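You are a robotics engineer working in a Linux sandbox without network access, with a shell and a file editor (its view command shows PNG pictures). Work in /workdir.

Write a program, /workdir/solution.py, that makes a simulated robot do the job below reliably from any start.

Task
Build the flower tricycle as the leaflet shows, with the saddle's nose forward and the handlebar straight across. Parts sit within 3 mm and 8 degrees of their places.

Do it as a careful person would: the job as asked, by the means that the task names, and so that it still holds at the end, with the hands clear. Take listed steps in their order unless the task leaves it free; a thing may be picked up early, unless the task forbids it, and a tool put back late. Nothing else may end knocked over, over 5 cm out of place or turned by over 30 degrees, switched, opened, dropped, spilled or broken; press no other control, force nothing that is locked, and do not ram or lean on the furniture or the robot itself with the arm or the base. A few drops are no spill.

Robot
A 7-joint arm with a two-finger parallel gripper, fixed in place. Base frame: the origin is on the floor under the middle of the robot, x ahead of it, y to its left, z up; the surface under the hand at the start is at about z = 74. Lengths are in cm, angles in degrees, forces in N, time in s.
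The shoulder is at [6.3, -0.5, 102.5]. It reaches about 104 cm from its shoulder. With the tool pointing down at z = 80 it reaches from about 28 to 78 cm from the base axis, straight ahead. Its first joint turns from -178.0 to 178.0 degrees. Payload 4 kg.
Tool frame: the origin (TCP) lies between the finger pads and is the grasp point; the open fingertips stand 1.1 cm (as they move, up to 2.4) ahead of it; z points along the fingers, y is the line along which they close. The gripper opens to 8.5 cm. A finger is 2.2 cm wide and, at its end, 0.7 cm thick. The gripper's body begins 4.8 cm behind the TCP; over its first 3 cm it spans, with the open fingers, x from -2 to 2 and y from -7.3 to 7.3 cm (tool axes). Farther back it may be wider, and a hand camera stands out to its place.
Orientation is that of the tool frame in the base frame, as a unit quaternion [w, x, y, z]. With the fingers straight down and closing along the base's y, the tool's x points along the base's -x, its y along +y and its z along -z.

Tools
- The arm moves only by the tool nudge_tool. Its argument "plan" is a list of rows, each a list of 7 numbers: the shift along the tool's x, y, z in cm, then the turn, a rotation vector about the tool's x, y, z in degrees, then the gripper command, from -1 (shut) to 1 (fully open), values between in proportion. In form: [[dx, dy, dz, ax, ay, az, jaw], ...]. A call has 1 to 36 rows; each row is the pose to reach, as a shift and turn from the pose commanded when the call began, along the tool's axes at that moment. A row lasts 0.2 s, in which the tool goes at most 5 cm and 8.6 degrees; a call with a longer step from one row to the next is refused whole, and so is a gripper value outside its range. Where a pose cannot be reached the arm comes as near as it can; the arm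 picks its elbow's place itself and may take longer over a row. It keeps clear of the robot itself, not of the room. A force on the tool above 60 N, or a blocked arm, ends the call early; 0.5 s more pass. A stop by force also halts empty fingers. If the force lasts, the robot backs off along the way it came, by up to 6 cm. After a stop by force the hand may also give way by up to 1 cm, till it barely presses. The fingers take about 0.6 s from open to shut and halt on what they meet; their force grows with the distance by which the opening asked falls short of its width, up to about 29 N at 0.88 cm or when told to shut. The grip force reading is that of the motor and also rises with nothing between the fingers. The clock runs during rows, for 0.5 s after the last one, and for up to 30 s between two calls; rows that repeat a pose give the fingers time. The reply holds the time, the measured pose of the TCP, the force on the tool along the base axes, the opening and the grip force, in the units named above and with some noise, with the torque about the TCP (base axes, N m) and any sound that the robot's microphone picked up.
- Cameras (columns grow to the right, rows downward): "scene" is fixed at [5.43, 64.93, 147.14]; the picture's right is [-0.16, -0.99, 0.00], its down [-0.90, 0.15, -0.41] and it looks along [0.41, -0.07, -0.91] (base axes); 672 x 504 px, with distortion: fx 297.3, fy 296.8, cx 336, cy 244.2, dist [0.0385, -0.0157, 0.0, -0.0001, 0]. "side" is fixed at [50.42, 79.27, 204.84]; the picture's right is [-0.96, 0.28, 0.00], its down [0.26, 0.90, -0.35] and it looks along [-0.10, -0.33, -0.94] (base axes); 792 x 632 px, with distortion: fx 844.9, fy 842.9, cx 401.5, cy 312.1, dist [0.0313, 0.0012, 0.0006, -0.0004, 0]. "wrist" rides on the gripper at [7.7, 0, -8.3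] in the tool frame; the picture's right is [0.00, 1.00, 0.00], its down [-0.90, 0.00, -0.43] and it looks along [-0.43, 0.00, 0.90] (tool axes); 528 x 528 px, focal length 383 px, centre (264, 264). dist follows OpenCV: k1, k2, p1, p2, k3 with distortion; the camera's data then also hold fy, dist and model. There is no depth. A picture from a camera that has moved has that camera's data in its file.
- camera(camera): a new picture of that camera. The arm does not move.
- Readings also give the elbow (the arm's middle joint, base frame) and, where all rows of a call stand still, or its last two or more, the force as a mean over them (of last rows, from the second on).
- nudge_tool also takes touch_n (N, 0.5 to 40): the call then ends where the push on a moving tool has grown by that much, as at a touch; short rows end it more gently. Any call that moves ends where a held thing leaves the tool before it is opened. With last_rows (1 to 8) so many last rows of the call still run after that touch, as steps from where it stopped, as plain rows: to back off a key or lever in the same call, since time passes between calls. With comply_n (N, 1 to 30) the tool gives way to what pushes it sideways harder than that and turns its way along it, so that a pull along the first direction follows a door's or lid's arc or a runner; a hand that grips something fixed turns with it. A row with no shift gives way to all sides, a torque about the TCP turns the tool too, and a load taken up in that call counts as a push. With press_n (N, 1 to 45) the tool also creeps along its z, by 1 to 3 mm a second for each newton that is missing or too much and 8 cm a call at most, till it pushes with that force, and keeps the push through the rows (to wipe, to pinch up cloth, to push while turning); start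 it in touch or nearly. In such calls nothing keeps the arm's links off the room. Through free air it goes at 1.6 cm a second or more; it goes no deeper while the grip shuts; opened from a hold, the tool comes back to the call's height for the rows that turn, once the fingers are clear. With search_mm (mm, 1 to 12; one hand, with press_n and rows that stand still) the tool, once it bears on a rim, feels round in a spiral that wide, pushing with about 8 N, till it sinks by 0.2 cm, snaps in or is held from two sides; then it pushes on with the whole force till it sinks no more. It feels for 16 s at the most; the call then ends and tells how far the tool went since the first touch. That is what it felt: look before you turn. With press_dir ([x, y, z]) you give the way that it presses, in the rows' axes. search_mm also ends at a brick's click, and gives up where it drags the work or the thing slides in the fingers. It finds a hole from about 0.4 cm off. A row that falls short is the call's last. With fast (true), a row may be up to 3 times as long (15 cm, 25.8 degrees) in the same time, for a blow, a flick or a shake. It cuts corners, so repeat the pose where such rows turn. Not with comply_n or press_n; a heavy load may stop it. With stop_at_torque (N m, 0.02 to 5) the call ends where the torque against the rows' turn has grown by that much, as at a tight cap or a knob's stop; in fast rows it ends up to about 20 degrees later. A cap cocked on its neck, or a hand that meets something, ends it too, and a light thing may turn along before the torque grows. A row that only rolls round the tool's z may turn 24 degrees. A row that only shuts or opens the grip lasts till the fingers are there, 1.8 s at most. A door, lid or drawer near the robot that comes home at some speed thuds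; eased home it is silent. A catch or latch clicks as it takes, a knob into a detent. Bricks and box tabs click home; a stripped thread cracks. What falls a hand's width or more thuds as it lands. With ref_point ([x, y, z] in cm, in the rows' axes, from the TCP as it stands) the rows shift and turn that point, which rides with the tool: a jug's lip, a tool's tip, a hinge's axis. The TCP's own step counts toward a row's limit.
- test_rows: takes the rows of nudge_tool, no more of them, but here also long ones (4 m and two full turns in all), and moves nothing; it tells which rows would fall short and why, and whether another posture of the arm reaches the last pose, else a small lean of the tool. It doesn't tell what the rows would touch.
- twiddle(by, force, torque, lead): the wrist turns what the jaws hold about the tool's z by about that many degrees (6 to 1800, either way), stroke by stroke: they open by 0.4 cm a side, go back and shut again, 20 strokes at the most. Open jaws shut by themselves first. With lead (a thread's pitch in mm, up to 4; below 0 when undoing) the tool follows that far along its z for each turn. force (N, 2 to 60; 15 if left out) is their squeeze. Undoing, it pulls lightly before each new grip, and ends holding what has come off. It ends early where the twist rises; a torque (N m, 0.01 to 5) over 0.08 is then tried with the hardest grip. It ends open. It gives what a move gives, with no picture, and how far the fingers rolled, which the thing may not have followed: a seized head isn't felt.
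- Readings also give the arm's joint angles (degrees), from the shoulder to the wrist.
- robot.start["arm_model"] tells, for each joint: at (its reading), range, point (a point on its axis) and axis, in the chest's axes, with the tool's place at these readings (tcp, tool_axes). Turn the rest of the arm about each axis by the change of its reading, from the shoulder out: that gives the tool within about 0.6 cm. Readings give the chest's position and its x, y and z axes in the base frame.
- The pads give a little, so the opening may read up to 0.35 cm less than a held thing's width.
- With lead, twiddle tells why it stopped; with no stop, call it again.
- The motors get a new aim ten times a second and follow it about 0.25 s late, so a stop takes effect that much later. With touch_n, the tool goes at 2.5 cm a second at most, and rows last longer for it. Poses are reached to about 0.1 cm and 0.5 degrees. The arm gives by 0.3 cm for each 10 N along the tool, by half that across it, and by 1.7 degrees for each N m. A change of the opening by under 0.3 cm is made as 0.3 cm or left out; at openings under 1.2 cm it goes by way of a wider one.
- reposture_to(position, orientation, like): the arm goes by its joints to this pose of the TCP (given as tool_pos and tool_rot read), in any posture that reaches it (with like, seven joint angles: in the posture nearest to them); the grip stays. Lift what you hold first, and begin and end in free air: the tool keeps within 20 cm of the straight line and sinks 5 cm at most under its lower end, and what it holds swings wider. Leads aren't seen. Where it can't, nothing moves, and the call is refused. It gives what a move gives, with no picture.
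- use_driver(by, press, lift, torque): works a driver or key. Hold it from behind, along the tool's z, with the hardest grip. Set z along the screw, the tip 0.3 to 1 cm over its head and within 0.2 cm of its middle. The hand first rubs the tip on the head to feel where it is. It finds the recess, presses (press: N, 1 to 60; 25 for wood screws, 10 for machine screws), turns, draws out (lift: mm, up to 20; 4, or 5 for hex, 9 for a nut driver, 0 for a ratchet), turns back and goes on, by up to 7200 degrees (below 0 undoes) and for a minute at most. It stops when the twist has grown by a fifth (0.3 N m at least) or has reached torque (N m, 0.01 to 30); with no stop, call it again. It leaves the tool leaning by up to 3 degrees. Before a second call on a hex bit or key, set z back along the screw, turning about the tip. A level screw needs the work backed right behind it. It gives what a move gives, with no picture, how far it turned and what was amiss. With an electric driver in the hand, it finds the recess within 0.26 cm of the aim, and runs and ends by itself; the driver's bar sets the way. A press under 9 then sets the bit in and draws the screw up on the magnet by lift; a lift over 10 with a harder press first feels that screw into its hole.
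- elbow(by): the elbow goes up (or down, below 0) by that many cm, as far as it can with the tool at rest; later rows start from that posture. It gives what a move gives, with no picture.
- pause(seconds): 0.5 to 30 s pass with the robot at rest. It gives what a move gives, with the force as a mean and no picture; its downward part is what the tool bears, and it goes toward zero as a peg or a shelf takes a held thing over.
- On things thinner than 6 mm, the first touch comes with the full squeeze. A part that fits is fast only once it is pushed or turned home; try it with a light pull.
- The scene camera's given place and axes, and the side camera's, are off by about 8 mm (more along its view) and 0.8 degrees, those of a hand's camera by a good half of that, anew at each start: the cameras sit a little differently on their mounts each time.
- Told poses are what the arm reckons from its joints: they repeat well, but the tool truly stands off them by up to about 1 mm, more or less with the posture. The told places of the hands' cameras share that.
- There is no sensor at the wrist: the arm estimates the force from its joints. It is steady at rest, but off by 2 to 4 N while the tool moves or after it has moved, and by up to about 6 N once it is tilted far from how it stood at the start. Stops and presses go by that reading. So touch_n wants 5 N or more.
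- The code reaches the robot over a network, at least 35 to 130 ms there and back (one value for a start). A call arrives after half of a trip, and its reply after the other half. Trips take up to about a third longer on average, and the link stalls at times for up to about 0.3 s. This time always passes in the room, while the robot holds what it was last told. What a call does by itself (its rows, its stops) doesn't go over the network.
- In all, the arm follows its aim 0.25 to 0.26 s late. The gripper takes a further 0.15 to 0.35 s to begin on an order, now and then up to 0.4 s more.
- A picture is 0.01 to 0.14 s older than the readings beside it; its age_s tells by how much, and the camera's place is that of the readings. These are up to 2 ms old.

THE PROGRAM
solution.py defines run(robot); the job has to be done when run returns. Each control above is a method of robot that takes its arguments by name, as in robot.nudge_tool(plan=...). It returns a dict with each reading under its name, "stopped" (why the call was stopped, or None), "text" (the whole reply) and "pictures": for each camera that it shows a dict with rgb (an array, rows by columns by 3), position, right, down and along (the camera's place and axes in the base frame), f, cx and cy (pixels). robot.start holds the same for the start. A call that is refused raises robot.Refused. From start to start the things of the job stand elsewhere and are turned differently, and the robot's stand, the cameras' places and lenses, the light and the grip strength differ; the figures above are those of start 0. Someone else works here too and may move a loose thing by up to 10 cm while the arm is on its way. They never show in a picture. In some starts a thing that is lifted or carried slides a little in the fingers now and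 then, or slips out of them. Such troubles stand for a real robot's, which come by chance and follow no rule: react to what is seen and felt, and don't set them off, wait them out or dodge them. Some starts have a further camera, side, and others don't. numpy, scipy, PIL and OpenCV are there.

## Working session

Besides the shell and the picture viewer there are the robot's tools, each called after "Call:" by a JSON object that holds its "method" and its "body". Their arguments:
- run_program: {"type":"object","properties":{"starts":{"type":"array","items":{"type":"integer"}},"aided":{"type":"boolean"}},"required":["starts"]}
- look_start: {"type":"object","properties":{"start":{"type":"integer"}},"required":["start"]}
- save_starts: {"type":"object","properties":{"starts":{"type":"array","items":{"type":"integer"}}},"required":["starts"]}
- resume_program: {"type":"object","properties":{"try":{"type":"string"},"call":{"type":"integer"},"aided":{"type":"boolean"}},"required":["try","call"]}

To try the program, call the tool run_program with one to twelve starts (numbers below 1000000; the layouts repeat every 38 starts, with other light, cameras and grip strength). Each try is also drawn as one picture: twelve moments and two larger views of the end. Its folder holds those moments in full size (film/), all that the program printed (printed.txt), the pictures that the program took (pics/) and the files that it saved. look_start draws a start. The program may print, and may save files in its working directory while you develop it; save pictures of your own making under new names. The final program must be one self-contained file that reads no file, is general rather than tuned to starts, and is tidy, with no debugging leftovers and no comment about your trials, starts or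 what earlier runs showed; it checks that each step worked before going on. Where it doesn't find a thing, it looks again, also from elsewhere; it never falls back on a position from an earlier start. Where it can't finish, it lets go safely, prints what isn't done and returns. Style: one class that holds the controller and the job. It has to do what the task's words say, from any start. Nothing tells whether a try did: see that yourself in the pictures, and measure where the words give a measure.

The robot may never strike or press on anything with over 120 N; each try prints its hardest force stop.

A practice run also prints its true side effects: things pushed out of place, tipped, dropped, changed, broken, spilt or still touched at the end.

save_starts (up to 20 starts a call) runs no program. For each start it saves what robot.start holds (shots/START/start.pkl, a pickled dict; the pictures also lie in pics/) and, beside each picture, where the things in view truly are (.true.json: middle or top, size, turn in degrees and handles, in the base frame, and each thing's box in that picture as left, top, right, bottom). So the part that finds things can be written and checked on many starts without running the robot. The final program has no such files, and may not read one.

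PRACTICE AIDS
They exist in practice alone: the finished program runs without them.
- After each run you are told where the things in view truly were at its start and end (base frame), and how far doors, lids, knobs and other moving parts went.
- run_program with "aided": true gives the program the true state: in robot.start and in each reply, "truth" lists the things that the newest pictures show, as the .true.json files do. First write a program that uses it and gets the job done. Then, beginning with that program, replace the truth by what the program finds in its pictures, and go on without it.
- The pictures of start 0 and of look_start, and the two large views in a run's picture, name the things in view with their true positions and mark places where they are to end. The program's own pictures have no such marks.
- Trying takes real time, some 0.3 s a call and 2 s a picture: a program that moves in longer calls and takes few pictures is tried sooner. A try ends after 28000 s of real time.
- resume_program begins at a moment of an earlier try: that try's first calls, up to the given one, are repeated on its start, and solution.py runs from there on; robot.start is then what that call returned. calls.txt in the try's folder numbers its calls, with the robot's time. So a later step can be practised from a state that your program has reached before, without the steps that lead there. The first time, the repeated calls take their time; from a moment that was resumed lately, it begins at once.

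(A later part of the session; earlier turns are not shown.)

```bash
cd /workdir && cat dev/models.py dev/base2.py dev/e1.py
```

```text
# ---------------------------------------------------------------- the kit (each part's z is along its peg or axis)

def peg(length, radius, tip, colour, drawn=True):
    return lathe([(-length, tip), (-length + 1.9 * (radius - tip), radius), (0, radius)], colour, drawn=drawn)


def knob(low, high, radius, below, above, colour, **placing):
    """A cylinder with rounded edges."""
    return lathe([(low, radius - below), (low + 0.3 * below, radius - 0.3 * below), (low + below, radius),
                  (high - above, radius), (high - 0.3 * above, radius - 0.3 * above), (high, radius - above)],
                 colour, **placing)


REAR, FRONT, SEAT, HEAD = (-8.81, 0, 6.13), (8.72, 0, 6.02), (-2.0, 0, 10.8), (2.8, 0, 13.0)
BOARD, PLATFORM, PEG_Y, PIN_Y, HUB_Y, EYE_Y = 1.4, 7.9, 1.95, 7.61, 5.55, 2.6
HOLDER_TOP, BLOCK_TOP, RACK_PITCH, RACK_AXIS, REST_AXIS = 3.4, 2.4, 6.5, 5.1, 2.1
BLOCK_HOLES = {'pin': [(-5.6, -3.6), (0.0, -3.6)], 'rose': [(-6.0, 4.0), (0.0, 4.0)], 'saddle': [(6.0, -3.6)],
               'handlebar': [(6.8, 4.0)]}


def frame_pieces():
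    rear, front = np.array(REAR), np.array(FRONT)
    fork = np.array([HEAD[0], 0, 9.26])
    pieces = [slab(rounded(13.97, 6.75, 2.15), 0, BOARD, 'walnut'),
              lathe([(-8.6, 0.33), (-8.2, 0.5), (8.2, 0.5), (8.6, 0.33)], 'wood', rear, Y),
              rod(rear - 3.86 * Y, rear + 3.86 * Y, 0.77, 'gold'), rod((REAR[0], 0, BOARD), rear, 0.5, 'gold'),
              box((REAR[0] - 2, REAR[0] + 2), (-3.5, 3.5), (PLATFORM - 0.3, PLATFORM), 'pale'),
              rod((SEAT[0], 0, BOARD), SEAT, 0.68, 'gold'), hole(SEAT, Z, 0.365),
              rod((HEAD[0], 0, 8.7), HEAD, 0.68, 'gold'), hole(HEAD, Z, 0.365),
              rod(rear, (SEAT[0], 0, 6.2), 0.5, 'gold'), rod((SEAT[0], 0, 6.2), (HEAD[0], 0, 9.64), 0.5, 'gold'),
              rod(fork - 2.6 * Y, fork + 2.6 * Y, 0.47, 'gold'),
              rod(front - 1.7 * Y, front - EYE_Y * Y, 1.12, 'gold', 24),
              rod(front + 1.7 * Y, front + 3.15 * Y, 1.12, 'gold', 24)]
    for side in (-1, 1):
        stud = np.array([REAR[0], side * PEG_Y, PLATFORM])
        pieces += [rod(stud, stud + Z, 0.32, 'wood'), hole(rear + [0, side * PIN_Y, 0.48], Z, 0.2),
                   rod(fork + side * 2.155 * Y, front + [-0.7, side * 2.155, 0.4], 0.395, 'gold'),
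                   box(FRONT[0] + side * 2.81 + np.array([-0.45, 0.45]), (-1.36, 1.36), (BOARD, 2.0), 'walnut')]
    return pieces


def saddle_pieces():
    def outline(inset):
        arcs = [((1.9, 0.28), 0.27, 0, 71.5), ((-1.115, 0.68), 0.845, 71.5, 180),
                ((-1.115, -0.68), 0.845, 180, 288.5), ((1.9, -0.28), 0.27, 288.5, 360)]
        return [np.array(centre) + (radius - inset) * heading(a)[:2]
                for centre, radius, first, last in arcs for a in np.linspace(first, last, 5)]
    seat = [[(*p, z) for p in outline(inset)] for z, inset in [(0.65, 0.13), (0.78, 0), (1.62, 0), (1.76, 0.13)]]
    return [peg(2.0, 0.346, 0.22, 'wood'), lathe([(0, 0.605), (0.65, 0.605)], 'gold'), loft(seat, 'black')]


def wheel_pieces():
    rim = lathe([(-0.69, 4.38), (-0.57, 4.49), (0.57, 4.49), (0.69, 4.38)], 'brown', count=48)
    faces = [lathe([(0.6, 3.76), (0.73, 3.76)], 'paper', axis=side * Z, count=32) for side in (-1, 1)]
    return [rim, *faces, lathe([(-1.59, 1.0), (1.59, 1.0)], 'wood'), hole(1.59 * Z, Z, 0.56), hole(-1.59 * Z, -Z, 0.56)]


def rack_pieces():
    pieces = [box((-4.5, 4.5), (-9, 9), (0, 0.6), 'wood')]
    for k in (-1, 0, 1):
        pieces += [box((-3.3, 3.3), k * RACK_PITCH + side * np.array([0.78, 1.3]), (0.6, 2.0), 'wood', False)
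                   for side in (-1, 1)]
    return pieces


def rest_pieces():
    """The axle's rest; the axle lies along x with the inner face of its head at x = 1.15."""
    pieces = [box((-4, 4), (-2, 2), (0, 0.3), 'wood'), box((1.8, 2.5), (-1.6, 1.6), (0.3, 1.1), 'wood', False),
              box((-2.95, -2.25), (-1.6, 1.6), (0.3, 1.6), 'wood', False)]
    return pieces + [box((x, x + 0.6), (side * 0.55, side * 1.05), (0.3, 2.2), 'wood', False)
                     for x in (-0.05, -3.55) for side in (-1, 1)]


def leaflet_pieces():
    """The leaflet leans back along its y."""
    sheet = [[(-21, y, z), (21, y, z), (21, y + 0.2, z), (-21, y + 0.2, z)] for y, z in [(-9.65, 0), (3.8, 26.5)]]
    prop = [[(-15, a, z), (15, a, z), (15, b, z), (-15, b, z)] for a, b, z in [(-8, 9.65, 0), (0.5, 1.0, 19)]]
    return [loft(sheet, 'paper'), loft(prop, 'paper', False)]


def finger_shape(opening):
    """What the hand's camera sees of the fingers."""
    return shape([box(*b.T, 'black', False) for b in hand_boxes(opening, opening)[:10]])


def strip_shape(opening):
    """The light strips on the edges of the finger pads, on which the hand's camera is checked."""
    tip = fingertip(opening)
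    return shape([box((1.09, 1.1), side * (opening / 2 + np.array([0.17, 0.68])), (tip - 3.63, tip - 0.2), 'any')
                  for side in (-1, 1)])


def surface_of(body, spacing):
    """Points spread over the outside of a shape, with their normals and colours; each stands for spacing squared."""
    chance = np.random.default_rng(0)
    points, normals, colours = [], [], []
    for piece in body.pieces:
        if not len(piece.quads):
            continue
        a, b, c, d, normal = piece.quads.transpose(1, 0, 2)
        ends = np.cumsum(np.linalg.norm(np.cross(d - a, c - b), axis=1) / 2) / spacing ** 2
        k = np.searchsorted(ends, np.arange(0.5, ends[-1]))
        order = np.arange(len(k))[:, None] + chance.integers(1000)
        u, v = order * 0.7548777 % 1, order * 0.5698403 % 1
        first, second = (np.linalg.norm(e[k], axis=1, keepdims=True) + 1e-6 for e in (b - a, d - c))
        v = (np.sqrt(first ** 2 + v * (second ** 2 - first ** 2) + 1e-12) - first + 1e-6 * v) / (second - first + 1e-6)
        v = np.clip(np.where(np.abs(second - first) < 1e-3, order * 0.5698403 % 1, v), 0, 1)
        points.append((a[k] + u * (b - a)[k]) * (1 - v) + (c[k] + u * (d - c)[k]) * v)
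        normals.append(normal[k])
        colours += [piece.colour] * len(k)
    points, normals = np.vstack(points), np.vstack(normals)
    depth = np.maximum.reduceat((points + 0.01 * normals) @ body.planes[:, :3].T - body.planes[:, 3], body.firsts, axis=1)
    outside = depth.min(1) > 0
    return SimpleNamespace(points=points[outside], normals=normals[outside], colours=np.array(colours)[outside],
                           area=spacing ** 2)


def make_kit():
    caps = [knob(3.16, 4.38, 0.72, 0.1, 0.25, 'white', at=3.39 * Z, axis=side * Y) for side in (-1, 1)]
    kit = {
        'frame': frame_pieces(), 'wheel': wheel_pieces(), 'saddle': saddle_pieces(), 'rack': rack_pieces(),
        'rest': rest_pieces(), 'leaflet': leaflet_pieces(),
        'pin': [peg(1.7, 0.175, 0.06, 'brass'), lathe([(0, 0.405), (0.71, 0.405)], 'red'),
                knob(0.71, 2.29, 0.79, 0.41, 0.31, 'red')],
        'axle': [peg(5.2, 0.503, 0.27, 'wood'), knob(0, 1.87, 0.995, 0.4, 0.3, 'blue')],
        'rose': [peg(2.0, 0.335, 0.19, 'stem'), lathe([(0, 0.6), (0.4, 1.12)], 'stem'),
                 lathe([(0.4, 1.05), (0.6, 1.3), (0.95, 1.57), (1.99, 1.78), (2.4, 0.85)], 'rose')],
        'holder': [slab(rounded(1.93, 3.85, 1.88), 0, HOLDER_TOP - 0.05, 'gold'),
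                   slab(rounded(1.75, 3.68, 1.72), HOLDER_TOP - 0.1, HOLDER_TOP, 'moss', False),
                   hole((0, PEG_Y, HOLDER_TOP), Z, 0.38), hole((0, -PEG_Y, HOLDER_TOP), Z, 0.38)],
        'handlebar': [peg(2.0, 0.346, 0.22, 'wood'), rod((0, 0, 0), 3.39 * Z, 0.595, 'gold'),
                      rod((0, -3.16, 3.39), (0, 3.16, 3.39), 0.585, 'gold'), *caps],
        'block': [box((-10, 10), (-7, 7), (0, BLOCK_TOP), 'pale')] + [
            hole((*at, BLOCK_TOP), Z, 0.2 if kind == 'pin' else 0.38) for kind in BLOCK_HOLES for at in BLOCK_HOLES[kind]]}
    kit = {kind: shape(pieces) for kind, pieces in kit.items()}
    for body in kit.values():
        body.skin = surface_of(body, body.radius / 14)
        body.cloud = np.vstack([surface_of(body, max(0.3, body.radius / 22)).points, body.corners])
    return kit
import pickle
_a=unit([-0.4307,0,0.9024])
MOUNT=pose([7.7,0,-8.3],np.column_stack([Y,np.cross(_a,Y),_a]))
def toolT(r):
    q=r['tool_rot']; return pose(r['tool_pos'],Rotation.from_quat([*q[1:],q[0]]).as_matrix())
def down(yaw): return turn([0,0,yaw])@np.diag([-1.,1,-1])
class B:
    def __init__(s,robot):
        s.r=robot; s.last=robot.start; s.T=toolT(s.last); s.jaw=1.0; s.arm=arm_of(robot.start) if 'arm_model' in robot.start else None
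    def move(s,T=None,jaw=None,v=4.5,w=8.0,hold=0,**kw):
        T=s.T if T is None else T
        if jaw is not None: s.jaw=jaw
        D=inverse(s.T)@T; d=D[:3,3]; a=turn_of(D)
        n=int(max(1,np.ceil(np.linalg.norm(d)/v),np.ceil(np.linalg.norm(a)/w)))
        if n+hold>36:
            s.move(between(s.T,T,30/n),v=v,w=w,**kw); return s.move(T,v=v,w=w,hold=hold,**kw)
        rows=[[float(x) for x in [*(d*min(k,n)/n),*(a*min(k,n)/n),s.jaw]] for k in range(1,n+1+hold)]
        r=s.r.nudge_tool(plan=rows,**kw); s.last=r; M=toolT(r); e=gap(M,T)
        if r['stopped'] or e[0]>0.3 or getattr(s,'loud',0): print('move',T[:3,3].round(2),'err',(M[:3,3]-T[:3,3]).round(2),'%.2f'%e[1],'F',r['wrist_force'],'w',r['width'],r['stopped'],flush=True)
        s.T=M if r['stopped'] or e[0]>0.5 else T
        return r
    def repost(s,T,like=None):
        q=Rotation.from_matrix(T[:3,:3]).as_quat()
        kw={} if like is None else dict(like=[float(x) for x in like])
        r=s.r.reposture_to(position=[float(x) for x in T[:3,3]],orientation=[float(q[k]) for k in(3,0,1,2)],**kw); s.last=r; s.T=T
        if r['stopped']: print('repost',r['tool_pos'],r['joint angles'],None if like is None else np.round(like),r['t'],r['stopped'])
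    def snap(s,name,cam='wrist'):
        r=s.r.camera(camera=cam); r['last']={k:v for k,v in s.last.items() if k!='pictures'}; pickle.dump(r,open(f'{name}.pkl','wb')); return r
    def goto(s,T,H=100):
        up=shifted(T,Z*max(0,H-T[2,3])); bp=best_posture(s.arm,[between(up,T,k/4) for k in range(5)])
        if s.T[2,3]<H: s.move(shifted(s.T,Z*(H-s.T[2,3])))
        s.repost(up,bp[1][0]); s.move(T,hold=1)
    def view(s,at,d,az,el,name,zmin=80,H=100,rolls=range(0,360,15)):
        at=np.array(at,float); dv=heading(az)*math.cos(math.radians(el))+Z*math.sin(math.radians(el)); best=None
        for ro in rolls:
            T=pose(at+d*dv,axes_from(-dv,turn(dv*ro)@heading(az+90)))@inverse(MOUNT)
            pts=apply(T,[[0,5,1.5],[0,-5,1.5],[4,0,-12],[-4,0,-12],[0,7,-5],[0,-7,-5],[10,2,-8],[10,-2,-8],[7,0,-6],[5,0,-25],[-5,0,-25]])
            if pts[:2,2].min()<zmin or pts[2:,2].min()<max(zmin,79.5): continue
            up=shifted(T,Z*max(0,H-T[2,3])); bp=best_posture(s.arm,[between(up,T,k/4) for k in range(5)])
            if bp is None: continue
            c=bp[0]+3*T[2,2]+abs(bp[1][0]-s.last['joint angles']).max()/200
            if best is None or c<best[0]: best=(c,T)
        if best is None: print('no view',name); return
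        try: s.goto(best[1],H)
        except s.r.Refused as e: print('refused',name,e); return
        return s.snap(name)
def run(robot):
    b=B(robot); tr={}
    for t in robot.start['truth']: tr.setdefault(t['name'],[]).append(t)
    az0=bearing(robot.start['tool_pos'])
    azs=[-45,-18,9,36,63,85]
    if az0>25: azs=azs[::-1]
    for az in azs:
        h=heading(az); z=unit(-Z+h*math.tan(math.radians(8)))
        T=pose(h*50+Z*126,axes_from(z,heading(az-90)))@inverse(MOUNT)
        b.repost(T,best_posture(b.arm,[T])[1][0]); r=b.snap(f's{az+100:03d}')
        for t in r['truth']:
            if 'frame' in t['name']: f=t
    F=np.array(f['centre']); a=bearing(F)
    for k,(yaw,lean,d,j) in enumerate([(-85,0,29,0.5),(0,12,27,0.1),(85,0,29,-0.3)]):
        R=down(a+180+yaw)@turn([0,lean,0]); C=R@MOUNT[:3,:3]
        T=pose(F-d*unit(C[:,2]-0.1*C[:,1]),C)@inverse(MOUNT)
        b.repost(T,best_posture(b.arm,[T])[1][0]); b.move(jaw=j,hold=3); b.snap(f'c{k}')
```

```bash
cd /workdir && cat dev/cal.py dev/cal_fing2.py dev/mont.py
```

```text
import pickle,sys,json
exec(open('/workdir/dev/geo.py').read())
sys.path.insert(0,'/workdir/dev')
from mont import mont
np.set_printoptions(precision=3,suppress=True,linewidth=160)
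def mkview(p,name=''):
    C=np.column_stack([p['right'],p['down'],p['along']]); u,_,vt=np.linalg.svd(C)
    rgb=p['rgb']; im=cv2.GaussianBlur(rgb.astype(np.float32),(0,0),0.7)
    return SimpleNamespace(name=name,rgb=rgb,told=pose(p['position'],u@vt),focal=np.array([p['f'],p.get('fy',p['f'])]),centre=np.array([p['cx'],p['cy']])-0.5,dist=p.get('dist'),im=im)
def loadv(f):
    r=pickle.load(open(f,'rb')); v=mkview(list(r['pictures'].values())[0],f.split('/')[-1][:-4]); v.r=r; return v
def search(v,px,nrm,L):
    s=np.arange(-L-1,L+1.01,0.5); tan=nrm[:,::-1]*[1,-1]
    prof=sum(sample(v.im,px[:,None]+s[None,:,None]*nrm[:,None]+k*tan[:,None]) for k in(-1,0,1))/3
    d=prof[:,2:]-prof[:,:-2]; s=s[1:-1]
    g=np.linalg.norm(d,axis=2)
    pk=(g[:,1:-1]>=g[:,2:])&(g[:,1:-1]>g[:,:-2])
    sc=np.where(pk,g[:,1:-1],0)*np.exp(-0.5*(s[1:-1]/(0.7*L))**2)
    k=sc.argmax(1)+1; i=np.arange(len(k))
    a,b,c=g[i,k-1],g[i,k],g[i,k+1]
    off=s[k]+0.5*np.clip(0.5*(a-c)/np.minimum(a-2*b+c,-1e-6),-1,1)
    return off,np.where(sc.max(1)>0,b,0)
def fingers_mask(v):
    if not hasattr(v,'fm'):
        dark=((v.im.max(2)<150)&(v.im.max(2)-v.im.min(2)<25)).astype(np.uint8); dark[:290]=0; dark[:,150:378]=0
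        v.fm=cv2.dilate(cv2.morphologyEx(dark,cv2.MORPH_OPEN,np.ones((7,7))),np.ones((13,13)))
    return v.fm
def measure(body,Tco,v,L,step=3,usefm=True):
    eye=inverse(Tco)[:3,3]
    e,sh,P,T=outline_of(body,eye,step/v.focal[0])
    Pc=apply(Tco,P); px=project(v,Pc); t=unit(project(v,apply(Tco,P+0.01*T))-px); n=t[:,::-1]*[1,-1]
    ok=inside(v,px,L+2)&(Pc[:,2]>2)
    if usefm: ok[ok]=fingers_mask(v)[px[ok,1].astype(int),px[ok,0].astype(int)]==0
    e,sh,px,n=e[ok],sh[ok],px[ok],n[ok]
    if not len(e): return None
    off,g=search(v,px,n,L)
    return SimpleNamespace(e=e,sh=sh,n=n,tgt=px+off[:,None]*n,w=np.clip((g-3)/10,0,1),off=off)
def resid(body,Tco,v,m):
    E=body.edges[m.e]; P=E[:,0]+m.sh[:,None]*(E[:,1]-E[:,0])
    return ((project(v,apply(Tco,P))-m.tgt)*m.n).sum(1)
def draw(v,items,scale=2,crop=None,step=2.5):
    im=v.rgb[...,::-1]; x0=y0=0
    if crop is not None:
        c=project(v,apply(items[0][1],items[0][0].middle)); x0,y0=[int(np.clip(k-crop/2,0,528-crop)) for k in c]; im=im[y0:y0+crop,x0:x0+crop]
    im=cv2.resize(np.ascontiguousarray(im),None,fx=scale,fy=scale,interpolation=cv2.INTER_CUBIC)
    for body,Tco in items:
        e,sh,P,T=outline_of(body,inverse(Tco)[:3,3],step/v.focal[0]); Pc=apply(Tco,P)
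        for u in (project(v,Pc[Pc[:,2]>1])-[x0,y0]+0.5)*scale-0.5:
            if abs(u).max()<4000: cv2.circle(im,(int(u[0]*16),int(u[1]*16)),12,(255,0,255),-1,cv2.LINE_AA,4)
    cv2.putText(im,v.name,(5,20),0,0.6,(0,0,255),2)
    return im
def solve(x,sig,build,Ls,usefm=True,verbose=True):
    """x: dict of params; sig: dict of prior sigmas (only those are free); build(x)-> list of (body,Tco,view)"""
    keys=list(sig); x0=dict(x); x=dict(x); S=np.array([sig[k] for k in keys])
    for L in Ls:
        it=build(x); ms=[measure(b,T,v,L,usefm=usefm) for b,T,v in it]
        f=lambda it:np.concatenate([resid(b,T,v,m) for (b,T,v),m in zip(it,ms) if m is not None])
        r=f(it); w0=np.concatenate([m.w for m in ms if m is not None])
        J=np.column_stack([(f(build({**x,k:x[k]+1e-3}))-r)/1e-3 for k in keys])
        d=np.zeros(len(keys)); pr=np.array([x[k]-x0[k] for k in keys])
        for _ in range(6):
            w=w0/(1+((r+J@d)/max(0.5,L/5))**2)**1.5/4
            H=J.T@(J*w[:,None])+np.diag(1/S**2)
            d=-np.linalg.solve(H,J.T@(w*r)+pr/S**2)
        for k,dd in zip(keys,d): x[k]+=dd
        if verbose: print('L',L,'n',len(r),'med',np.median(abs(r[w0>0.5])).round(3),end='; ')
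    if verbose: print()
    return x,dict(zip(keys,np.sqrt(np.diag(np.linalg.inv(H)))))
def p6(x,n): return pose([x[n+k] for k in'xyz'],[x[n+k] for k in'abc'])
def add6(x,sig,n,st,sr,init=(0,)*6):
    for k,s,i in zip('xyzabc',[st]*3+[sr]*3,init):
        x[n+k]=i
        if s: sig[n+k]=s
def show(x,sd,keys): print(', '.join(f'{k}={x[k]:.3f}'+(f'({sd[k]:.2f})' if k in sd and sd[k]>0.03 else '') for k in keys))
exec(open('/workdir/dev/cal_parts.py').read().rsplit("if __name__",1)[0]); exec(open('/workdir/dev/base2.py').read())
DD=pickle.load(open('/workdir/data/DD.pkl','rb'))
def mount(s):
    st=pickle.load(open(f'/workdir/shots/{s}/start.pkl','rb')); return inverse(toolT(st))@mkview(st['pictures']['wrist']).told
def tip(w): return -3.3+math.sqrt(5.75**2-(w/2-0.55)**2)
H=dict(hx=1.1,y0=0.15,y1=0.75,z0=-3.7,z1=-0.2,ws=1.0,zs=0.0)
def strip(g,w):
    z=tip(w)+g.zs*(tip(w)-1.1); w=w*g.ws
    P=[box((-1,1),(-0.1,0.1),(-9,-8),'x',False)]
    for s in(-1,1):
        c=np.array([(g.hx,s*(w/2+y),z+zz) for y,zz in[(g.y0,g.z0),(g.y1,g.z0),(g.y1,g.z1),(g.y0,g.z1)]]); n=np.tile(X,(4,1))
        P.append(SimpleNamespace(edges=np.stack([c,np.roll(c,-1,0),n,n],1),planes=np.zeros((0,4)),quads=np.zeros((0,5,3)),colour='pad',crease=np.ones(4,bool)))
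    return shape(P)
sets={'e1':(11,'[fg]*'),'e2':(2,'f*'),'e8':(8,'f*'),'e9':(9,'f[1-4]')}
x=dict(H); sig={k:0.3 for k in H}; sig['ws']=0.02; sig['zs']=0.05; VV={}; FV={}
for e,(s,pat) in sets.items():
    VV[e]=[loadv(f) for f in sorted(glob.glob(f'/workdir/data/{e}/{pat}.pkl'))]; t=truth(VV[e][-1],'frame')
    FV[e]=[loadv(f) for f in sorted(glob.glob(f'/workdir/data/{e}/jaw*.pkl'))] or VV[e][:3]
    for v in FV[e]: v.fm=np.zeros((528,528),np.uint8) if e=='e9' else None
    FV[e]=[SimpleNamespace(**{**vars(v),'fm':np.zeros((528,528),np.uint8)}) for v in FV[e]]
    for v in VV[e]:
        if hasattr(v,'fm'): del v.fm
    add6(x,sig,e+'D',0.4,0.5,[*DD[e][:3,3],*turn_of(DD[e])]); x.update({e+'Fx':t['centre'][0],e+'Fy':t['centre'][1],e+'Fz':74.0,e+'Fw':t['yaw']}); sig.update({e+'Fx':0.1,e+'Fy':0.1,e+'Fz':0.05,e+'Fw':1})
    for i in range(len(VV[e])): add6(x,sig,f'{e}v{i}',0.025,0.01)
MT={e:mount(s) for e,(s,_) in sets.items()}
sb=functools.lru_cache(500)(lambda t,w:strip(SimpleNamespace(**dict(zip(H,t))),w))
def build(x):
    out=[]
    for e in sets:
        F=pose([x[e+'Fx'],x[e+'Fy'],x[e+'Fz']],[0,0,x[e+'Fw']]); D=p6(x,e+'D')
        out+=[(FRAME,inverse(v.told@D@p6(x,f'{e}v{i}'))@F,v) for i,v in enumerate(VV[e])]
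        out+=[(sb(tuple(x[k] for k in H),v.r['last']['width'] if 'last' in v.r else 8.53),inverse(MT[e]@D),v) for v in FV[e]]
    return out
x,sd=solve(x,sig,build,[6,5,4,3,2,2])
show(x,sd,H)
for e in sets:
    show(x,sd,[k for k in x if k.startswith(e+'D') or k.startswith(e+'F')]); T=MT[e]@p6(x,e+'D'); print('  true mount',T[:3,3],turn_of(inverse(MOUNT)@T))
    print('  dev',np.array([[x[f'{e}v{i}{k}'] for k in 'xyz'] for i in range(len(VV[e]))]).std(0))
pickle.dump({e:p6(x,e+'D') for e in sets},open('/workdir/data/DD2.pkl','wb'))
it=[i for i in build(x) if i[0] is not FRAME]
for b,T,v in it:
    m=measure(b,T,v,2); print(v.name,np.median(abs(m.off)).round(2),end='; ')
cv2.imwrite('/workdir/pics/a.png',mont([draw(v,[(b,T)],1.5,step=4)[440:700] for b,T,v in [it[k] for k in(0,3,6,10,12,15)]],2))
import sys,pickle,cv2,numpy as np
def load(f):
    r=pickle.load(open(f,'rb')); p=list(r['pictures'].values())[0]; return p
def mont(ims,cols):
    h=max(i.shape[0] for i in ims); w=max(i.shape[1] for i in ims)
    rows=(len(ims)+cols-1)//cols; g=np.zeros((rows*h,cols*w,3),np.uint8)
    for k,i in enumerate(ims): g[k//cols*h:k//cols*h+i.shape[0],k%cols*w:k%cols*w+i.shape[1]]=i
    return g
if __name__=='__main__':
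    out,cols=sys.argv[1],int(sys.argv[2]); ims=[]
    for f in sys.argv[3:]:
        im=load(f)['rgb'][...,::-1].copy() if f.endswith('pkl') else cv2.imread(f)
        cv2.putText(im,f.split('/')[-1][:-4],(5,20),0,0.6,(0,0,255),2); ims.append(im)
    cv2.imwrite(out,mont(ims,cols))
```

Call:
{"method": "run_program", "body": {"starts": [0,1,10,12,13,14,16,18,19,25,28,33], "aided": true}}

```text
start 0: the program ran to its end; ended at 40 s after 21 calls; force stops 0; side effects: none; picture: runs/009_start0/film.png
truly, at the start (base frame, cm): tricycle frame middle [27.9, 41.2, 80.5], turned 65.0 degrees; coiled paper wheel middle [5.3, 50.6, 79.1], turned -52.0 degrees; coiled paper wheel middle [10.4, 54.6, 79.1], turned -52.0 degrees; coiled paper wheel middle [15.3, 58.9, 79.1], turned -52.0 degrees; red linchpin middle [41.7, 38.0, 74.8], turned -36.0 degrees; orange paper rose middle [57.2, 43.4, 76.2], turned 45.0 degrees; red linchpin middle [70.8, 20.3, 74.8], turned 166.0 degrees; orange paper rose middle [59.4, 8.6, 76.2], turned -167.0 degrees; black saddle middle [47.8, 14.7, 76.3], turned -77.0 degrees; gold handlebar middle [64.6, 26.0, 77.5], turned -45.0 degrees; blue-headed axle middle [37.4, 20.5, 76.1], turned -67.0 degrees; woven flower holder middle [52.8, 12.7, 75.7], turned 137.0 degrees; pin block middle [56.9, 27.9, 75.2], turned -45.0 degrees; axle rest middle [36.9, 20.3, 75.1], turned -67.0 degrees
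truly, at the end (base frame, cm): tricycle frame middle [27.9, 41.2, 80.5], turned 65.0 degrees; coiled paper wheel middle [5.3, 50.6, 79.1], turned -52.0 degrees; coiled paper wheel middle [10.4, 54.6, 79.1], turned -52.0 degrees; coiled paper wheel middle [15.3, 58.9, 79.1], turned -52.0 degrees; red linchpin middle [45.1, 42.8, 74.8], turned -36.0 degrees; orange paper rose middle [57.2, 43.4, 76.2], turned 45.0 degrees; red linchpin middle [70.8, 20.3, 74.8], turned 166.0 degrees; orange paper rose middle [59.4, 8.6, 76.2], turned -167.0 degrees; black saddle middle [47.8, 14.7, 76.3], turned -77.0 degrees; gold handlebar middle [64.6, 26.0, 77.5], turned -45.0 degrees; blue-headed axle middle [37.4, 20.5, 76.1], turned -67.0 degrees; woven flower holder middle [52.8, 12.7, 75.7], turned 137.0 degrees; wheel stand middle [10.3, 54.8, 75.0], turned -52.0 degrees; axle rest middle [36.9, 20.3, 75.1], turned -67.0 degrees; leaflet middle [42.1, 71.8, 87.3], turned -38.0 degrees; pin block middle [56.9, 27.9, 75.2], turned -45.0 degrees

start 1: the program ran to its end; ended at 40 s after 21 calls; force stops 0; side effects: none; picture: runs/009_start1/film.png
truly, at the start (base frame, cm): tricycle frame middle [33.7, 52.0, 80.5], turned -52.0 degrees; coiled paper wheel middle [7.4, 58.8, 79.1], turned -52.0 degrees; coiled paper wheel middle [12.5, 62.8, 79.1], turned -52.0 degrees; coiled paper wheel middle [17.4, 67.1, 79.1], turned -52.0 degrees; red linchpin middle [71.4, 20.5, 74.8], turned -151.0 degrees; orange paper rose middle [78.0, 37.7, 76.2], turned -73.0 degrees; red linchpin middle [52.9, 56.6, 74.8], turned -179.0 degrees; orange paper rose middle [28.5, 32.1, 76.2], turned -63.0 degrees; black saddle middle [22.9, 42.6, 75.2], turned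 32.0 degrees; gold handlebar middle [66.1, 34.4, 77.5], turned -34.0 degrees; blue-headed axle middle [41.6, 31.0, 76.1], turned -55.0 degrees; woven flower holder middle [67.3, 14.4, 75.7], turned 120.0 degrees; axle rest middle [41.1, 30.7, 75.1], turned -55.0 degrees; pin block middle [58.2, 34.9, 75.2], turned -34.0 degrees
truly, at the end (base frame, cm): tricycle frame middle [33.7, 52.0, 80.5], turned -52.0 degrees; coiled paper wheel middle [7.4, 58.8, 79.1], turned -52.0 degrees; coiled paper wheel middle [12.5, 62.8, 79.1], turned -52.0 degrees; coiled paper wheel middle [17.4, 67.1, 79.1], turned -52.0 degrees; red linchpin middle [71.4, 20.5, 74.8], turned -151.0 degrees; orange paper rose middle [78.0, 37.7, 76.2], turned -73.0 degrees; red linchpin middle [52.9, 56.6, 74.8], turned -179.0 degrees; orange paper rose middle [28.5, 32.1, 76.2], turned -63.0 degrees; black saddle middle [22.9, 42.6, 75.2], turned 32.0 degrees; gold handlebar middle [66.1, 34.4, 77.5], turned -34.0 degrees; blue-headed axle middle [41.6, 31.0, 76.1], turned -55.0 degrees; woven flower holder middle [67.3, 14.4, 75.7], turned 120.0 degrees; wheel stand middle [12.4, 62.9, 75.0], turned -52.0 degrees; axle rest middle [41.1, 30.7, 75.1], turned -55.0 degrees; leaflet middle [57.2, 75.2, 87.3], turned -51.0 degrees; pin block middle [58.2, 34.9, 75.2], turned -34.0 degrees

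start 10: the program ran to its end; ended at 37 s after 21 calls; force stops 0; side effects: none; picture: runs/009_start10/film.png
truly, at the start (base frame, cm): tricycle frame middle [33.1, 37.9, 80.5], turned 12.0 degrees; coiled paper wheel middle [15.4, 51.5, 79.1], turned -40.0 degrees; coiled paper wheel middle [19.6, 56.5, 79.1], turned -40.0 degrees; coiled paper wheel middle [23.5, 61.7, 79.1], turned -40.0 degrees; red linchpin middle [43.0, 14.4, 74.7], turned -6.0 degrees; orange paper rose middle [66.1, -5.6, 76.2], turned 162.0 degrees; red linchpin middle [70.8, 22.1, 74.8], turned -78.0 degrees; orange paper rose middle [40.3, 6.5, 76.2], turned -40.0 degrees; black saddle middle [55.0, 5.4, 75.2], turned -54.0 degrees; gold handlebar middle [68.7, 15.0, 77.5], turned -42.0 degrees; blue-headed axle middle [40.6, 17.3, 76.1], turned -42.0 degrees; woven flower holder middle [55.8, 1.2, 75.7], turned -77.0 degrees; axle rest middle [40.3, 16.9, 75.1], turned -42.0 degrees; pin block middle [61.0, 16.6, 75.2], turned -42.0 degrees
truly, at the end (base frame, cm): tricycle frame middle [33.1, 37.9, 80.5], turned 12.0 degrees; coiled paper wheel middle [15.4, 51.5, 79.1], turned -40.0 degrees; coiled paper wheel middle [19.6, 56.5, 79.1], turned -40.0 degrees; coiled paper wheel middle [23.5, 61.7, 79.1], turned -40.0 degrees; red linchpin middle [43.0, 14.4, 74.7], turned -6.0 degrees; red linchpin middle [70.8, 22.1, 74.8], turned -78.0 degrees; orange paper rose middle [40.3, 6.5, 76.2], turned -40.0 degrees; black saddle middle [55.0, 5.4, 75.2], turned -54.0 degrees; gold handlebar middle [68.7, 15.0, 77.5], turned -42.0 degrees; blue-headed axle middle [40.6, 17.3, 76.1], turned -42.0 degrees; woven flower holder middle [55.8, 1.2, 75.7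], turned -77.0 degrees; wheel stand middle [19.5, 56.6, 75.0], turned -40.0 degrees; axle rest middle [40.3, 16.9, 75.1], turned -42.0 degrees; leaflet middle [62.8, 53.7, 87.3], turned -47.0 degrees; pin block middle [61.0, 16.6, 75.2], turned -42.0 degrees

start 12: the program ran to its end; ended at 39 s after 21 calls; force stops 0; side effects: none; picture: runs/009_start12/film.png
truly, at the start (base frame, cm): tricycle frame middle [46.3, 1.4, 80.5], turned 1.0 degrees; coiled paper wheel middle [28.4, 20.6, 79.1], turned -76.0 degrees; coiled paper wheel middle [34.7, 22.1, 79.1], turned -76.0 degrees; coiled paper wheel middle [41.0, 23.9, 79.1], turned -76.0 degrees; red linchpin middle [37.6, -36.0, 74.8], turned 64.0 degrees; orange paper rose middle [67.1, -31.8, 76.2], turned 131.0 degrees; red linchpin middle [47.7, -17.4, 74.8], turned -92.0 degrees; orange paper rose middle [40.5, -46.8, 76.2], turned -69.0 degrees; black saddle middle [55.4, -8.9, 75.2], turned 103.0 degrees; gold handlebar middle [54.0, -42.3, 77.5], turned -90.0 degrees; blue-headed axle middle [35.3, -21.0, 76.1], turned -68.0 degrees; woven flower holder middle [32.1, -47.7, 75.7], turned 114.0 degrees; wheel stand middle [34.7, 22.2, 75.0], turned -76.0 degrees; leaflet middle [77.4, 5.3, 87.3], turned -100.0 degrees
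truly, at the end (base frame, cm): tricycle frame middle [46.3, 1.4, 80.5], turned 1.0 degrees; coiled paper wheel middle [28.4, 20.6, 79.1], turned -76.0 degrees; coiled paper wheel middle [34.7, 22.1, 79.1], turned -76.0 degrees; coiled paper wheel middle [41.0, 23.9, 79.1], turned -76.0 degrees; red linchpin middle [37.6, -36.0, 74.8], turned 64.0 degrees; orange paper rose middle [67.1, -31.8, 76.2], turned 131.0 degrees; red linchpin middle [47.7, -17.4, 74.8], turned -92.0 degrees; orange paper rose middle [40.5, -46.8, 76.2], turned -69.0 degrees; black saddle middle [55.4, -8.9, 75.2], turned 103.0 degrees; gold handlebar middle [54.0, -42.3, 77.5], turned -90.0 degrees; blue-headed axle middle [35.3, -21.0, 76.1], turned -68.0 degrees; woven flower holder middle [32.1, -47.7, 75.7], turned 114.0 degrees; wheel stand middle [34.7, 22.2, 75.0], turned -76.0 degrees; leaflet middle [77.4, 5.3, 87.3], turned -100.0 degrees; axle rest middle [34.8, -21.2, 75.1], turned -68.0 degrees

start 13: the program ran to its end; ended at 40 s after 21 calls; force stops 0; side effects: none; picture: runs/009_start13/film.png
truly, at the start (base frame, cm): tricycle frame middle [45.1, -7.4, 80.5], turned -81.0 degrees; coiled paper wheel middle [31.9, 19.4, 79.1], turned -72.0 degrees; coiled paper wheel middle [38.1, 21.4, 79.1], turned -72.0 degrees; coiled paper wheel middle [44.2, 23.7, 79.1], turned -72.0 degrees; red linchpin middle [24.4, -12.7, 74.8], turned -169.0 degrees; orange paper rose middle [66.2, -40.0, 76.2], turned 137.0 degrees; red linchpin middle [26.0, -38.3, 74.8], turned 153.0 degrees; orange paper rose middle [31.7, -47.8, 76.2], turned -58.0 degrees; black saddle middle [28.1, -23.9, 76.1], turned 37.0 degrees; gold handlebar middle [56.1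, -44.9, 77.5], turned -89.0 degrees; blue-headed axle middle [30.1, -30.0, 76.1], turned -99.0 degrees; woven flower holder middle [32.7, -38.7, 75.7], turned 180.0 degrees; leaflet middle [75.4, -13.8, 87.3], turned -87.0 degrees; axle rest middle [29.6, -29.9, 75.1], turned -99.0 degrees
truly, at the end (base frame, cm): tricycle frame middle [45.1, -7.4, 80.5], turned -81.0 degrees; coiled paper wheel middle [31.9, 19.4, 79.1], turned -72.0 degrees; coiled paper wheel middle [38.1, 21.4, 79.1], turned -72.0 degrees; coiled paper wheel middle [44.2, 23.7, 79.1], turned -72.0 degrees; red linchpin middle [24.4, -12.7, 74.8], turned -169.0 degrees; orange paper rose middle [66.2, -40.0, 76.2], turned 137.0 degrees; red linchpin middle [26.0, -38.3, 74.8], turned 153.0 degrees; orange paper rose middle [31.7, -47.8, 76.2], turned -58.0 degrees; black saddle middle [28.1, -23.9, 76.1], turned 37.0 degrees; gold handlebar middle [56.1, -44.9, 77.5], turned -89.0 degrees; blue-headed axle middle [30.1, -30.0, 76.1], turned -99.0 degrees; woven flower holder middle [32.7, -38.7, 75.7], turned 180.0 degrees; leaflet middle [75.4, -13.8, 87.3], turned -87.0 degrees; wheel stand middle [38.0, 21.5, 75.0], turned -72.0 degrees; axle rest middle [29.6, -29.9, 75.1], turned -99.0 degrees; pin block middle [52.0, -38.1, 75.2], turned -89.0 degrees

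start 14: the program ran to its end; ended at 40 s after 21 calls; force stops 0; side effects: none; picture: runs/009_start14/film.png
truly, at the start (base frame, cm): tricycle frame middle [36.2, 33.3, 80.5], turned 115.0 degrees; coiled paper wheel middle [8.8, 40.7, 79.1], turned -44.0 degrees; coiled paper wheel middle [13.4, 45.4, 79.1], turned -44.0 degrees; coiled paper wheel middle [17.7, 50.2, 79.1], turned -44.0 degrees; red linchpin middle [50.4, 44.8, 74.8], turned -156.0 degrees; orange paper rose middle [58.5, 5.8, 75.2], turned -37.0 degrees; red linchpin middle [67.3, 28.3, 74.8], turned -154.0 degrees; orange paper rose middle [52.0, -6.6, 76.2], turned -21.0 degrees; black saddle middle [72.4, -1.4, 75.2], turned -70.0 degrees; gold handlebar middle [68.4, 15.7, 77.5], turned -42.0 degrees; blue-headed axle middle [45.3, 9.9, 76.1], turned -49.0 degrees; woven flower holder middle [48.8, 0.5, 75.7], turned -63.0 degrees; wheel stand middle [13.2, 45.5, 75.0], turned -44.0 degrees
truly, at the end (base frame, cm): tricycle frame middle [36.2, 33.3, 80.5], turned 115.0 degrees; coiled paper wheel middle [8.8, 40.7, 79.1], turned -44.0 degrees; coiled paper wheel middle [13.4, 45.4, 79.1], turned -44.0 degrees; coiled paper wheel middle [17.7, 50.2, 79.1], turned -44.0 degrees; red linchpin middle [50.4, 44.8, 74.8], turned -156.0 degrees; orange paper rose middle [58.5, 5.8, 75.2], turned -37.0 degrees; red linchpin middle [67.3, 28.3, 74.8], turned -154.0 degrees; orange paper rose middle [52.0, -6.6, 76.2], turned -21.0 degrees; black saddle middle [72.4, -1.4, 75.2], turned -70.0 degrees; gold handlebar middle [68.4, 15.7, 77.5], turned -42.0 degrees; blue-headed axle middle [45.3, 9.9, 76.1], turned -49.0 degrees; woven flower holder middle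 [48.8, 0.5, 75.7], turned -63.0 degrees; wheel stand middle [13.2, 45.5, 75.0], turned -44.0 degrees; axle rest middle [44.9, 9.5, 75.1], turned -49.0 degrees; leaflet middle [64.2, 54.1, 87.3], turned -41.0 degrees; pin block middle [60.7, 17.3, 75.2], turned -42.0 degrees

start 16: the program ran to its end; ended at 39 s after 21 calls; force stops 0; side effects: none; picture: runs/009_start16/film.png
truly, at the start (base frame, cm): tricycle frame middle [37.5, 35.1, 80.5], turned -157.0 degrees; coiled paper wheel middle [13.7, 53.3, 79.1], turned -75.0 degrees; coiled paper wheel middle [20.0, 55.0, 79.1], turned -75.0 degrees; coiled paper wheel middle [26.2, 56.9, 79.1], turned -75.0 degrees; red linchpin middle [64.2, 28.6, 76.7], turned 70.0 degrees; orange paper rose middle [58.8, 30.7, 76.2], turned 91.0 degrees; red linchpin middle [83.4, 12.5, 74.8], turned 169.0 degrees; orange paper rose middle [59.3, 5.3, 76.2], turned -10.0 degrees; black saddle middle [77.0, 6.7, 75.2], turned 43.0 degrees; gold handlebar middle [75.2, 15.4, 77.5], turned -45.0 degrees; blue-headed axle middle [45.4, 14.0, 76.1], turned -20.0 degrees; woven flower holder middle [77.8, 30.4, 75.7], turned -92.0 degrees; wheel stand middle [20.0, 55.1, 75.0], turned -75.0 degrees
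truly, at the end (base frame, cm): tricycle frame middle [37.5, 35.1, 80.5], turned -157.0 degrees; coiled paper wheel middle [13.7, 53.3, 79.1], turned -75.0 degrees; coiled paper wheel middle [20.0, 55.0, 79.1], turned -75.0 degrees; coiled paper wheel middle [26.2, 56.9, 79.1], turned -75.0 degrees; red linchpin middle [64.2, 28.6, 76.7], turned 70.0 degrees; orange paper rose middle [58.8, 30.7, 76.2], turned 91.0 degrees; red linchpin middle [83.4, 12.5, 74.8], turned 169.0 degrees; orange paper rose middle [59.3, 5.3, 76.2], turned -10.0 degrees; black saddle middle [77.0, 6.7, 75.2], turned 43.0 degrees; gold handlebar middle [75.2, 15.4, 77.5], turned -45.0 degrees; blue-headed axle middle [45.4, 14.0, 76.1], turned -20.0 degrees; woven flower holder middle [77.8, 30.4, 75.7], turned -92.0 degrees; wheel stand middle [20.0, 55.1, 75.0], turned -75.0 degrees; axle rest middle [45.2, 13.5, 75.1], turned -20.0 degrees; leaflet middle [57.5, 60.8, 87.3], turned -47.0 degrees; pin block middle [67.5, 17.3, 75.2], turned -45.0 degrees

start 18: the program ran to its end; ended at 39 s after 21 calls; force stops 0; side effects: none; picture: runs/009_start18/film.png
truly, at the start (base frame, cm): tricycle frame middle [41.8, 9.9, 80.5], turned 35.0 degrees; coiled paper wheel middle [40.2, 42.0, 79.1], turned -120.0 degrees; coiled paper wheel middle [45.9, 38.7, 79.1], turned -120.0 degrees; coiled paper wheel middle [51.6, 35.7, 79.1], turned -120.0 degrees; red linchpin middle [40.4, -15.3, 74.8], turned 151.0 degrees; orange paper rose middle [63.1, -29.0, 76.2], turned -51.0 degrees; red linchpin middle [61.5, 2.3, 74.8], turned -163.0 degrees; orange paper rose middle [53.7, -33.7, 76.2], turned -99.0 degrees; black saddle middle [46.0, -26.6, 76.3],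 turned -65.0 degrees; gold handlebar middle [54.0, -27.3, 77.5], turned -90.0 degrees; blue-headed axle middle [31.3, -14.0, 76.1], turned -73.0 degrees; woven flower holder middle [33.0, -29.8, 75.7], turned 19.0 degrees; wheel stand middle [45.9, 38.9, 75.0], turned -120.0 degrees; axle rest middle [30.7, -14.2, 75.1], turned -73.0 degrees; leaflet middle [75.8, 1.5, 87.3], turned -93.0 degrees
truly, at the end (base frame, cm): tricycle frame middle [41.8, 9.9, 80.5], turned 35.0 degrees; coiled paper wheel middle [40.2, 42.0, 79.1], turned -120.0 degrees; coiled paper wheel middle [45.9, 38.7, 79.1], turned -120.0 degrees; coiled paper wheel middle [51.6, 35.7, 79.1], turned -120.0 degrees; red linchpin middle [40.4, -15.3, 74.8], turned 151.0 degrees; orange paper rose middle [63.1, -29.0, 76.2], turned -51.0 degrees; red linchpin middle [61.5, 2.3, 74.8], turned -163.0 degrees; orange paper rose middle [53.7, -33.7, 76.2], turned -99.0 degrees; black saddle middle [46.0, -26.6, 76.3], turned -65.0 degrees; gold handlebar middle [54.0, -27.3, 77.5], turned -90.0 degrees; blue-headed axle middle [31.3, -14.0, 76.1], turned -73.0 degrees; woven flower holder middle [33.0, -29.8, 75.7], turned 19.0 degrees; wheel stand middle [45.9, 38.9, 75.0], turned -120.0 degrees; axle rest middle [30.7, -14.2, 75.1], turned -73.0 degrees; leaflet middle [75.8, 1.5, 87.3], turned -93.0 degrees; pin block middle [50.0, -20.5, 75.2], turned -90.0 degrees

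start 19: the program ran to its end; ended at 40 s after 21 calls; force stops 0; side effects: none; picture: runs/009_start19/film.png
truly, at the start (base frame, cm): tricycle frame middle [37.2, 39.0, 80.5], turned 134.0 degrees; coiled paper wheel middle [12.0, 44.4, 79.1], turned -47.0 degrees; coiled paper wheel middle [16.8, 48.8, 79.1], turned -47.0 degrees; coiled paper wheel middle [21.3, 53.5, 79.1], turned -47.0 degrees; red linchpin middle [46.2, 8.1, 74.8], turned 138.0 degrees; orange paper rose middle [30.5, 26.2, 76.2], turned 153.0 degrees; red linchpin middle [75.3, 26.1, 74.8], turned 85.0 degrees; orange paper rose middle [70.6, 42.9, 76.2], turned 135.0 degrees; black saddle middle [54.6, 53.4, 74.9], turned 43.0 degrees; gold handlebar middle [71.6, 18.9, 77.5], turned -45.0 degrees; blue-headed axle middle [48.1, 17.4, 76.1], turned -38.0 degrees; woven flower holder middle [54.4, 9.6, 75.7], turned -122.0 degrees; wheel stand middle [16.7, 49.0, 75.0], turned -47.0 degrees; leaflet middle [57.2, 67.2, 87.3], turned -43.0 degrees; axle rest middle [47.8, 17.0, 75.1], turned -38.0 degrees
truly, at the end (base frame, cm): tricycle frame middle [37.2, 39.0, 80.5], turned 134.0 degrees; coiled paper wheel middle [12.0, 44.4, 79.1], turned -47.0 degrees; coiled paper wheel middle [16.8, 48.8, 79.1], turned -47.0 degrees; coiled paper wheel middle [21.3, 53.5, 79.1], turned -47.0 degrees; red linchpin middle [46.2, 8.1, 74.8], turned 138.0 degrees; orange paper rose middle [30.5, 26.2, 76.2], turned 153.0 degrees; red linchpin middle [75.3, 26.1, 74.8], turned 85.0 degrees; orange paper rose middle [70.6, 42.9, 76.2], turned 135.0 degrees; black saddle middle [54.6, 53.4, 74.9], turned 43.0 degrees; gold handlebar middle [71.6, 18.9, 77.5], turned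 -45.0 degrees; blue-headed axle middle [48.1, 17.4, 76.1], turned -38.0 degrees; woven flower holder middle [54.4, 9.6, 75.7], turned -122.0 degrees; wheel stand middle [16.7, 49.0, 75.0], turned -47.0 degrees; axle rest middle [47.8, 17.0, 75.1], turned -38.0 degrees; leaflet middle [57.2, 67.2, 87.3], turned -43.0 degrees; pin block middle [64.0, 20.9, 75.2], turned -45.0 degrees

start 25: the program ran to its end; ended at 40 s after 21 calls; force stops 0; side effects: none; picture: runs/009_start25/film.png
truly, at the start (base frame, cm): tricycle frame middle [41.6, 42.3, 80.5], turned -140.0 degrees; coiled paper wheel middle [21.2, 57.9, 79.1], turned -71.0 degrees; coiled paper wheel middle [27.4, 60.1, 79.1], turned -71.0 degrees; coiled paper wheel middle [33.4, 62.5, 79.1], turned -71.0 degrees; red linchpin middle [55.9, 1.0, 74.8], turned 153.0 degrees; orange paper rose middle [91.0, 30.3, 76.2], turned -163.0 degrees; red linchpin middle [65.9, 9.5, 74.8], turned -33.0 degrees; orange paper rose middle [47.8, 24.8, 76.2], turned -53.0 degrees; black saddle middle [63.7, -0.9, 75.2], turned 130.0 degrees; gold handlebar middle [78.7, 18.9, 77.5], turned -45.0 degrees; blue-headed axle middle [56.2, 11.3, 76.1], turned -23.0 degrees; woven flower holder middle [58.3, 36.1, 75.7], turned 175.0 degrees; wheel stand middle [27.3, 60.2, 75.0], turned -71.0 degrees
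truly, at the end (base frame, cm): tricycle frame middle [41.6, 42.3, 80.5], turned -140.0 degrees; coiled paper wheel middle [21.2, 57.9, 79.1], turned -71.0 degrees; coiled paper wheel middle [27.4, 60.1, 79.1], turned -71.0 degrees; coiled paper wheel middle [33.4, 62.5, 79.1], turned -71.0 degrees; red linchpin middle [55.9, 1.0, 74.8], turned 153.0 degrees; orange paper rose middle [91.0, 30.3, 76.2], turned -163.0 degrees; red linchpin middle [65.9, 9.5, 74.8], turned -33.0 degrees; orange paper rose middle [47.8, 24.8, 76.2], turned -53.0 degrees; black saddle middle [63.7, -0.9, 75.2], turned 130.0 degrees; gold handlebar middle [78.7, 18.9, 77.5], turned -45.0 degrees; blue-headed axle middle [56.2, 11.3, 76.1], turned -23.0 degrees; woven flower holder middle [58.3, 36.1, 75.7], turned 175.0 degrees; wheel stand middle [27.3, 60.2, 75.0], turned -71.0 degrees; leaflet middle [68.7, 62.2, 87.3], turned -41.0 degrees; axle rest middle [56.0, 10.8, 75.1], turned -23.0 degrees

start 28: the program ran to its end; ended at 38 s after 21 calls; force stops 0; side effects: none; picture: runs/009_start28/film.png
truly, at the start (base frame, cm): tricycle frame middle [52.9, 37.7, 80.5], turned 45.0 degrees; coiled paper wheel middle [34.6, 50.6, 79.1], turned -73.0 degrees; coiled paper wheel middle [40.8, 52.6, 79.1], turned -73.0 degrees; coiled paper wheel middle [46.9, 54.8, 79.1], turned -73.0 degrees; red linchpin middle [58.0, 18.8, 74.8], turned 157.0 degrees; orange paper rose middle [65.6, 33.3, 75.2], turned -9.0 degrees; red linchpin middle [39.2, 24.9, 74.8], turned -41.0 degrees; orange paper rose middle [63.3, 7.2, 76.2], turned -168.0 degrees; black saddle middle [95.3, 14.0, 76.1], turned -172.0 degrees; gold handlebar middle [76.8, 17.8, 77.5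], turned -47.0 degrees; blue-headed axle middle [48.2, 15.0, 76.1], turned -48.0 degrees; woven flower holder middle [79.1, 0.9, 75.7], turned 33.0 degrees; wheel stand middle [40.8, 52.7, 75.0], turned -73.0 degrees
truly, at the end (base frame, cm): tricycle frame middle [52.9, 37.7, 80.5], turned 45.0 degrees; coiled paper wheel middle [34.6, 50.6, 79.1], turned -73.0 degrees; coiled paper wheel middle [40.8, 52.6, 79.1], turned -73.0 degrees; coiled paper wheel middle [46.9, 54.8, 79.1], turned -73.0 degrees; red linchpin middle [58.0, 18.8, 74.8], turned 157.0 degrees; orange paper rose middle [65.6, 33.3, 75.2], turned -9.0 degrees; red linchpin middle [39.2, 24.9, 74.8], turned -41.0 degrees; orange paper rose middle [63.3, 7.2, 76.2], turned -168.0 degrees; black saddle middle [95.3, 14.0, 76.1], turned -172.0 degrees; gold handlebar middle [76.8, 17.8, 77.5], turned -47.0 degrees; blue-headed axle middle [48.2, 15.0, 76.1], turned -48.0 degrees; woven flower holder middle [79.1, 0.9, 75.7], turned 33.0 degrees; wheel stand middle [40.8, 52.7, 75.0], turned -73.0 degrees; leaflet middle [63.8, 63.1, 87.3], turned -45.0 degrees; axle rest middle [47.8, 14.7, 75.1], turned -48.0 degrees; pin block middle [69.2, 20.0, 75.2], turned -47.0 degrees

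start 33: the program crashed; ended at 0 s after 1 calls; force stops 0; side effects: none; picture: runs/009_start33/film.png
truly, at the start (base frame, cm): tricycle frame middle [23.9, 34.3, 80.5], turned -34.0 degrees; coiled paper wheel middle [0.8, 48.9, 79.1], turned -37.0 degrees; coiled paper wheel middle [4.7, 54.0, 79.1], turned -37.0 degrees; coiled paper wheel middle [8.3, 59.4, 79.1], turned -37.0 degrees; red linchpin middle [46.7, 33.0, 74.8], turned -56.0 degrees; orange paper rose middle [64.3, 9.2, 76.2], turned 156.0 degrees; red linchpin middle [44.3, 41.9, 74.8], turned -84.0 degrees; orange paper rose middle [66.8, 37.2, 76.2], turned -73.0 degrees; black saddle middle [42.4, 14.5, 76.1], turned -134.0 degrees; gold handlebar middle [61.0, 21.9, 77.5], turned -41.0 degrees; blue-headed axle middle [37.6, 19.8, 76.1], turned -49.0 degrees; woven flower holder middle [50.8, 5.9, 75.7], turned -79.0 degrees; pin block middle [53.2, 23.2, 75.2], turned -41.0 degrees; axle rest middle [37.2, 19.4, 75.1], turned -48.0 degrees; leaflet middle [44.9, 68.2, 87.3], turned -33.0 degrees
truly, at the end (base frame, cm): tricycle frame middle [23.9, 34.3, 80.5], turned -34.0 degrees; coiled paper wheel middle [0.8, 48.9, 79.1], turned -37.0 degrees; coiled paper wheel middle [4.7, 54.0, 79.1], turned -37.0 degrees; coiled paper wheel middle [8.3, 59.4, 79.1], turned -37.0 degrees; red linchpin middle [46.7, 33.0, 74.8], turned -56.0 degrees; orange paper rose middle [64.3, 9.2, 76.2], turned 156.0 degrees; red linchpin middle [44.3, 41.9, 74.8], turned -84.0 degrees; orange paper rose middle [66.8, 37.2, 76.2], turned -73.0 degrees; black saddle middle [42.4, 14.5, 76.1], turned -134.0 degrees; gold handlebar middle [61.0, 21.9, 77.5], turned -41.0 degrees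; blue-headed axle middle [37.6, 19.8, 76.1], turned -49.0 degrees; woven flower holder middle [50.8, 5.9, 75.7], turned -79.0 degrees; pin block middle [53.2, 23.2, 75.2], turned -41.0 degrees; axle rest middle [37.2, 19.4, 75.1], turned -48.0 degrees; leaflet middle [44.9, 68.2, 87.3], turned -33.0 degrees
Traceback (most recent call last):
  File "solution.py", line 372, in run
    b.repost(T,best_posture(b.arm,[T])[1][0]); r=b.snap(f's{az+100:03d}')
    ~~~~~~~~^^^^^^^^^^^^^^^^^^^^^^^^^^^^^^^^^
  File "solution.py", line 341, in repost
    r=s.r.reposture_to(position=[float(x) for x in T[:3,3]],orientation=[float(q[k]) for k in(3,0,1,2)],**kw); s.last=r; s.T=T
Refused: it found no way there; nothing moved
```

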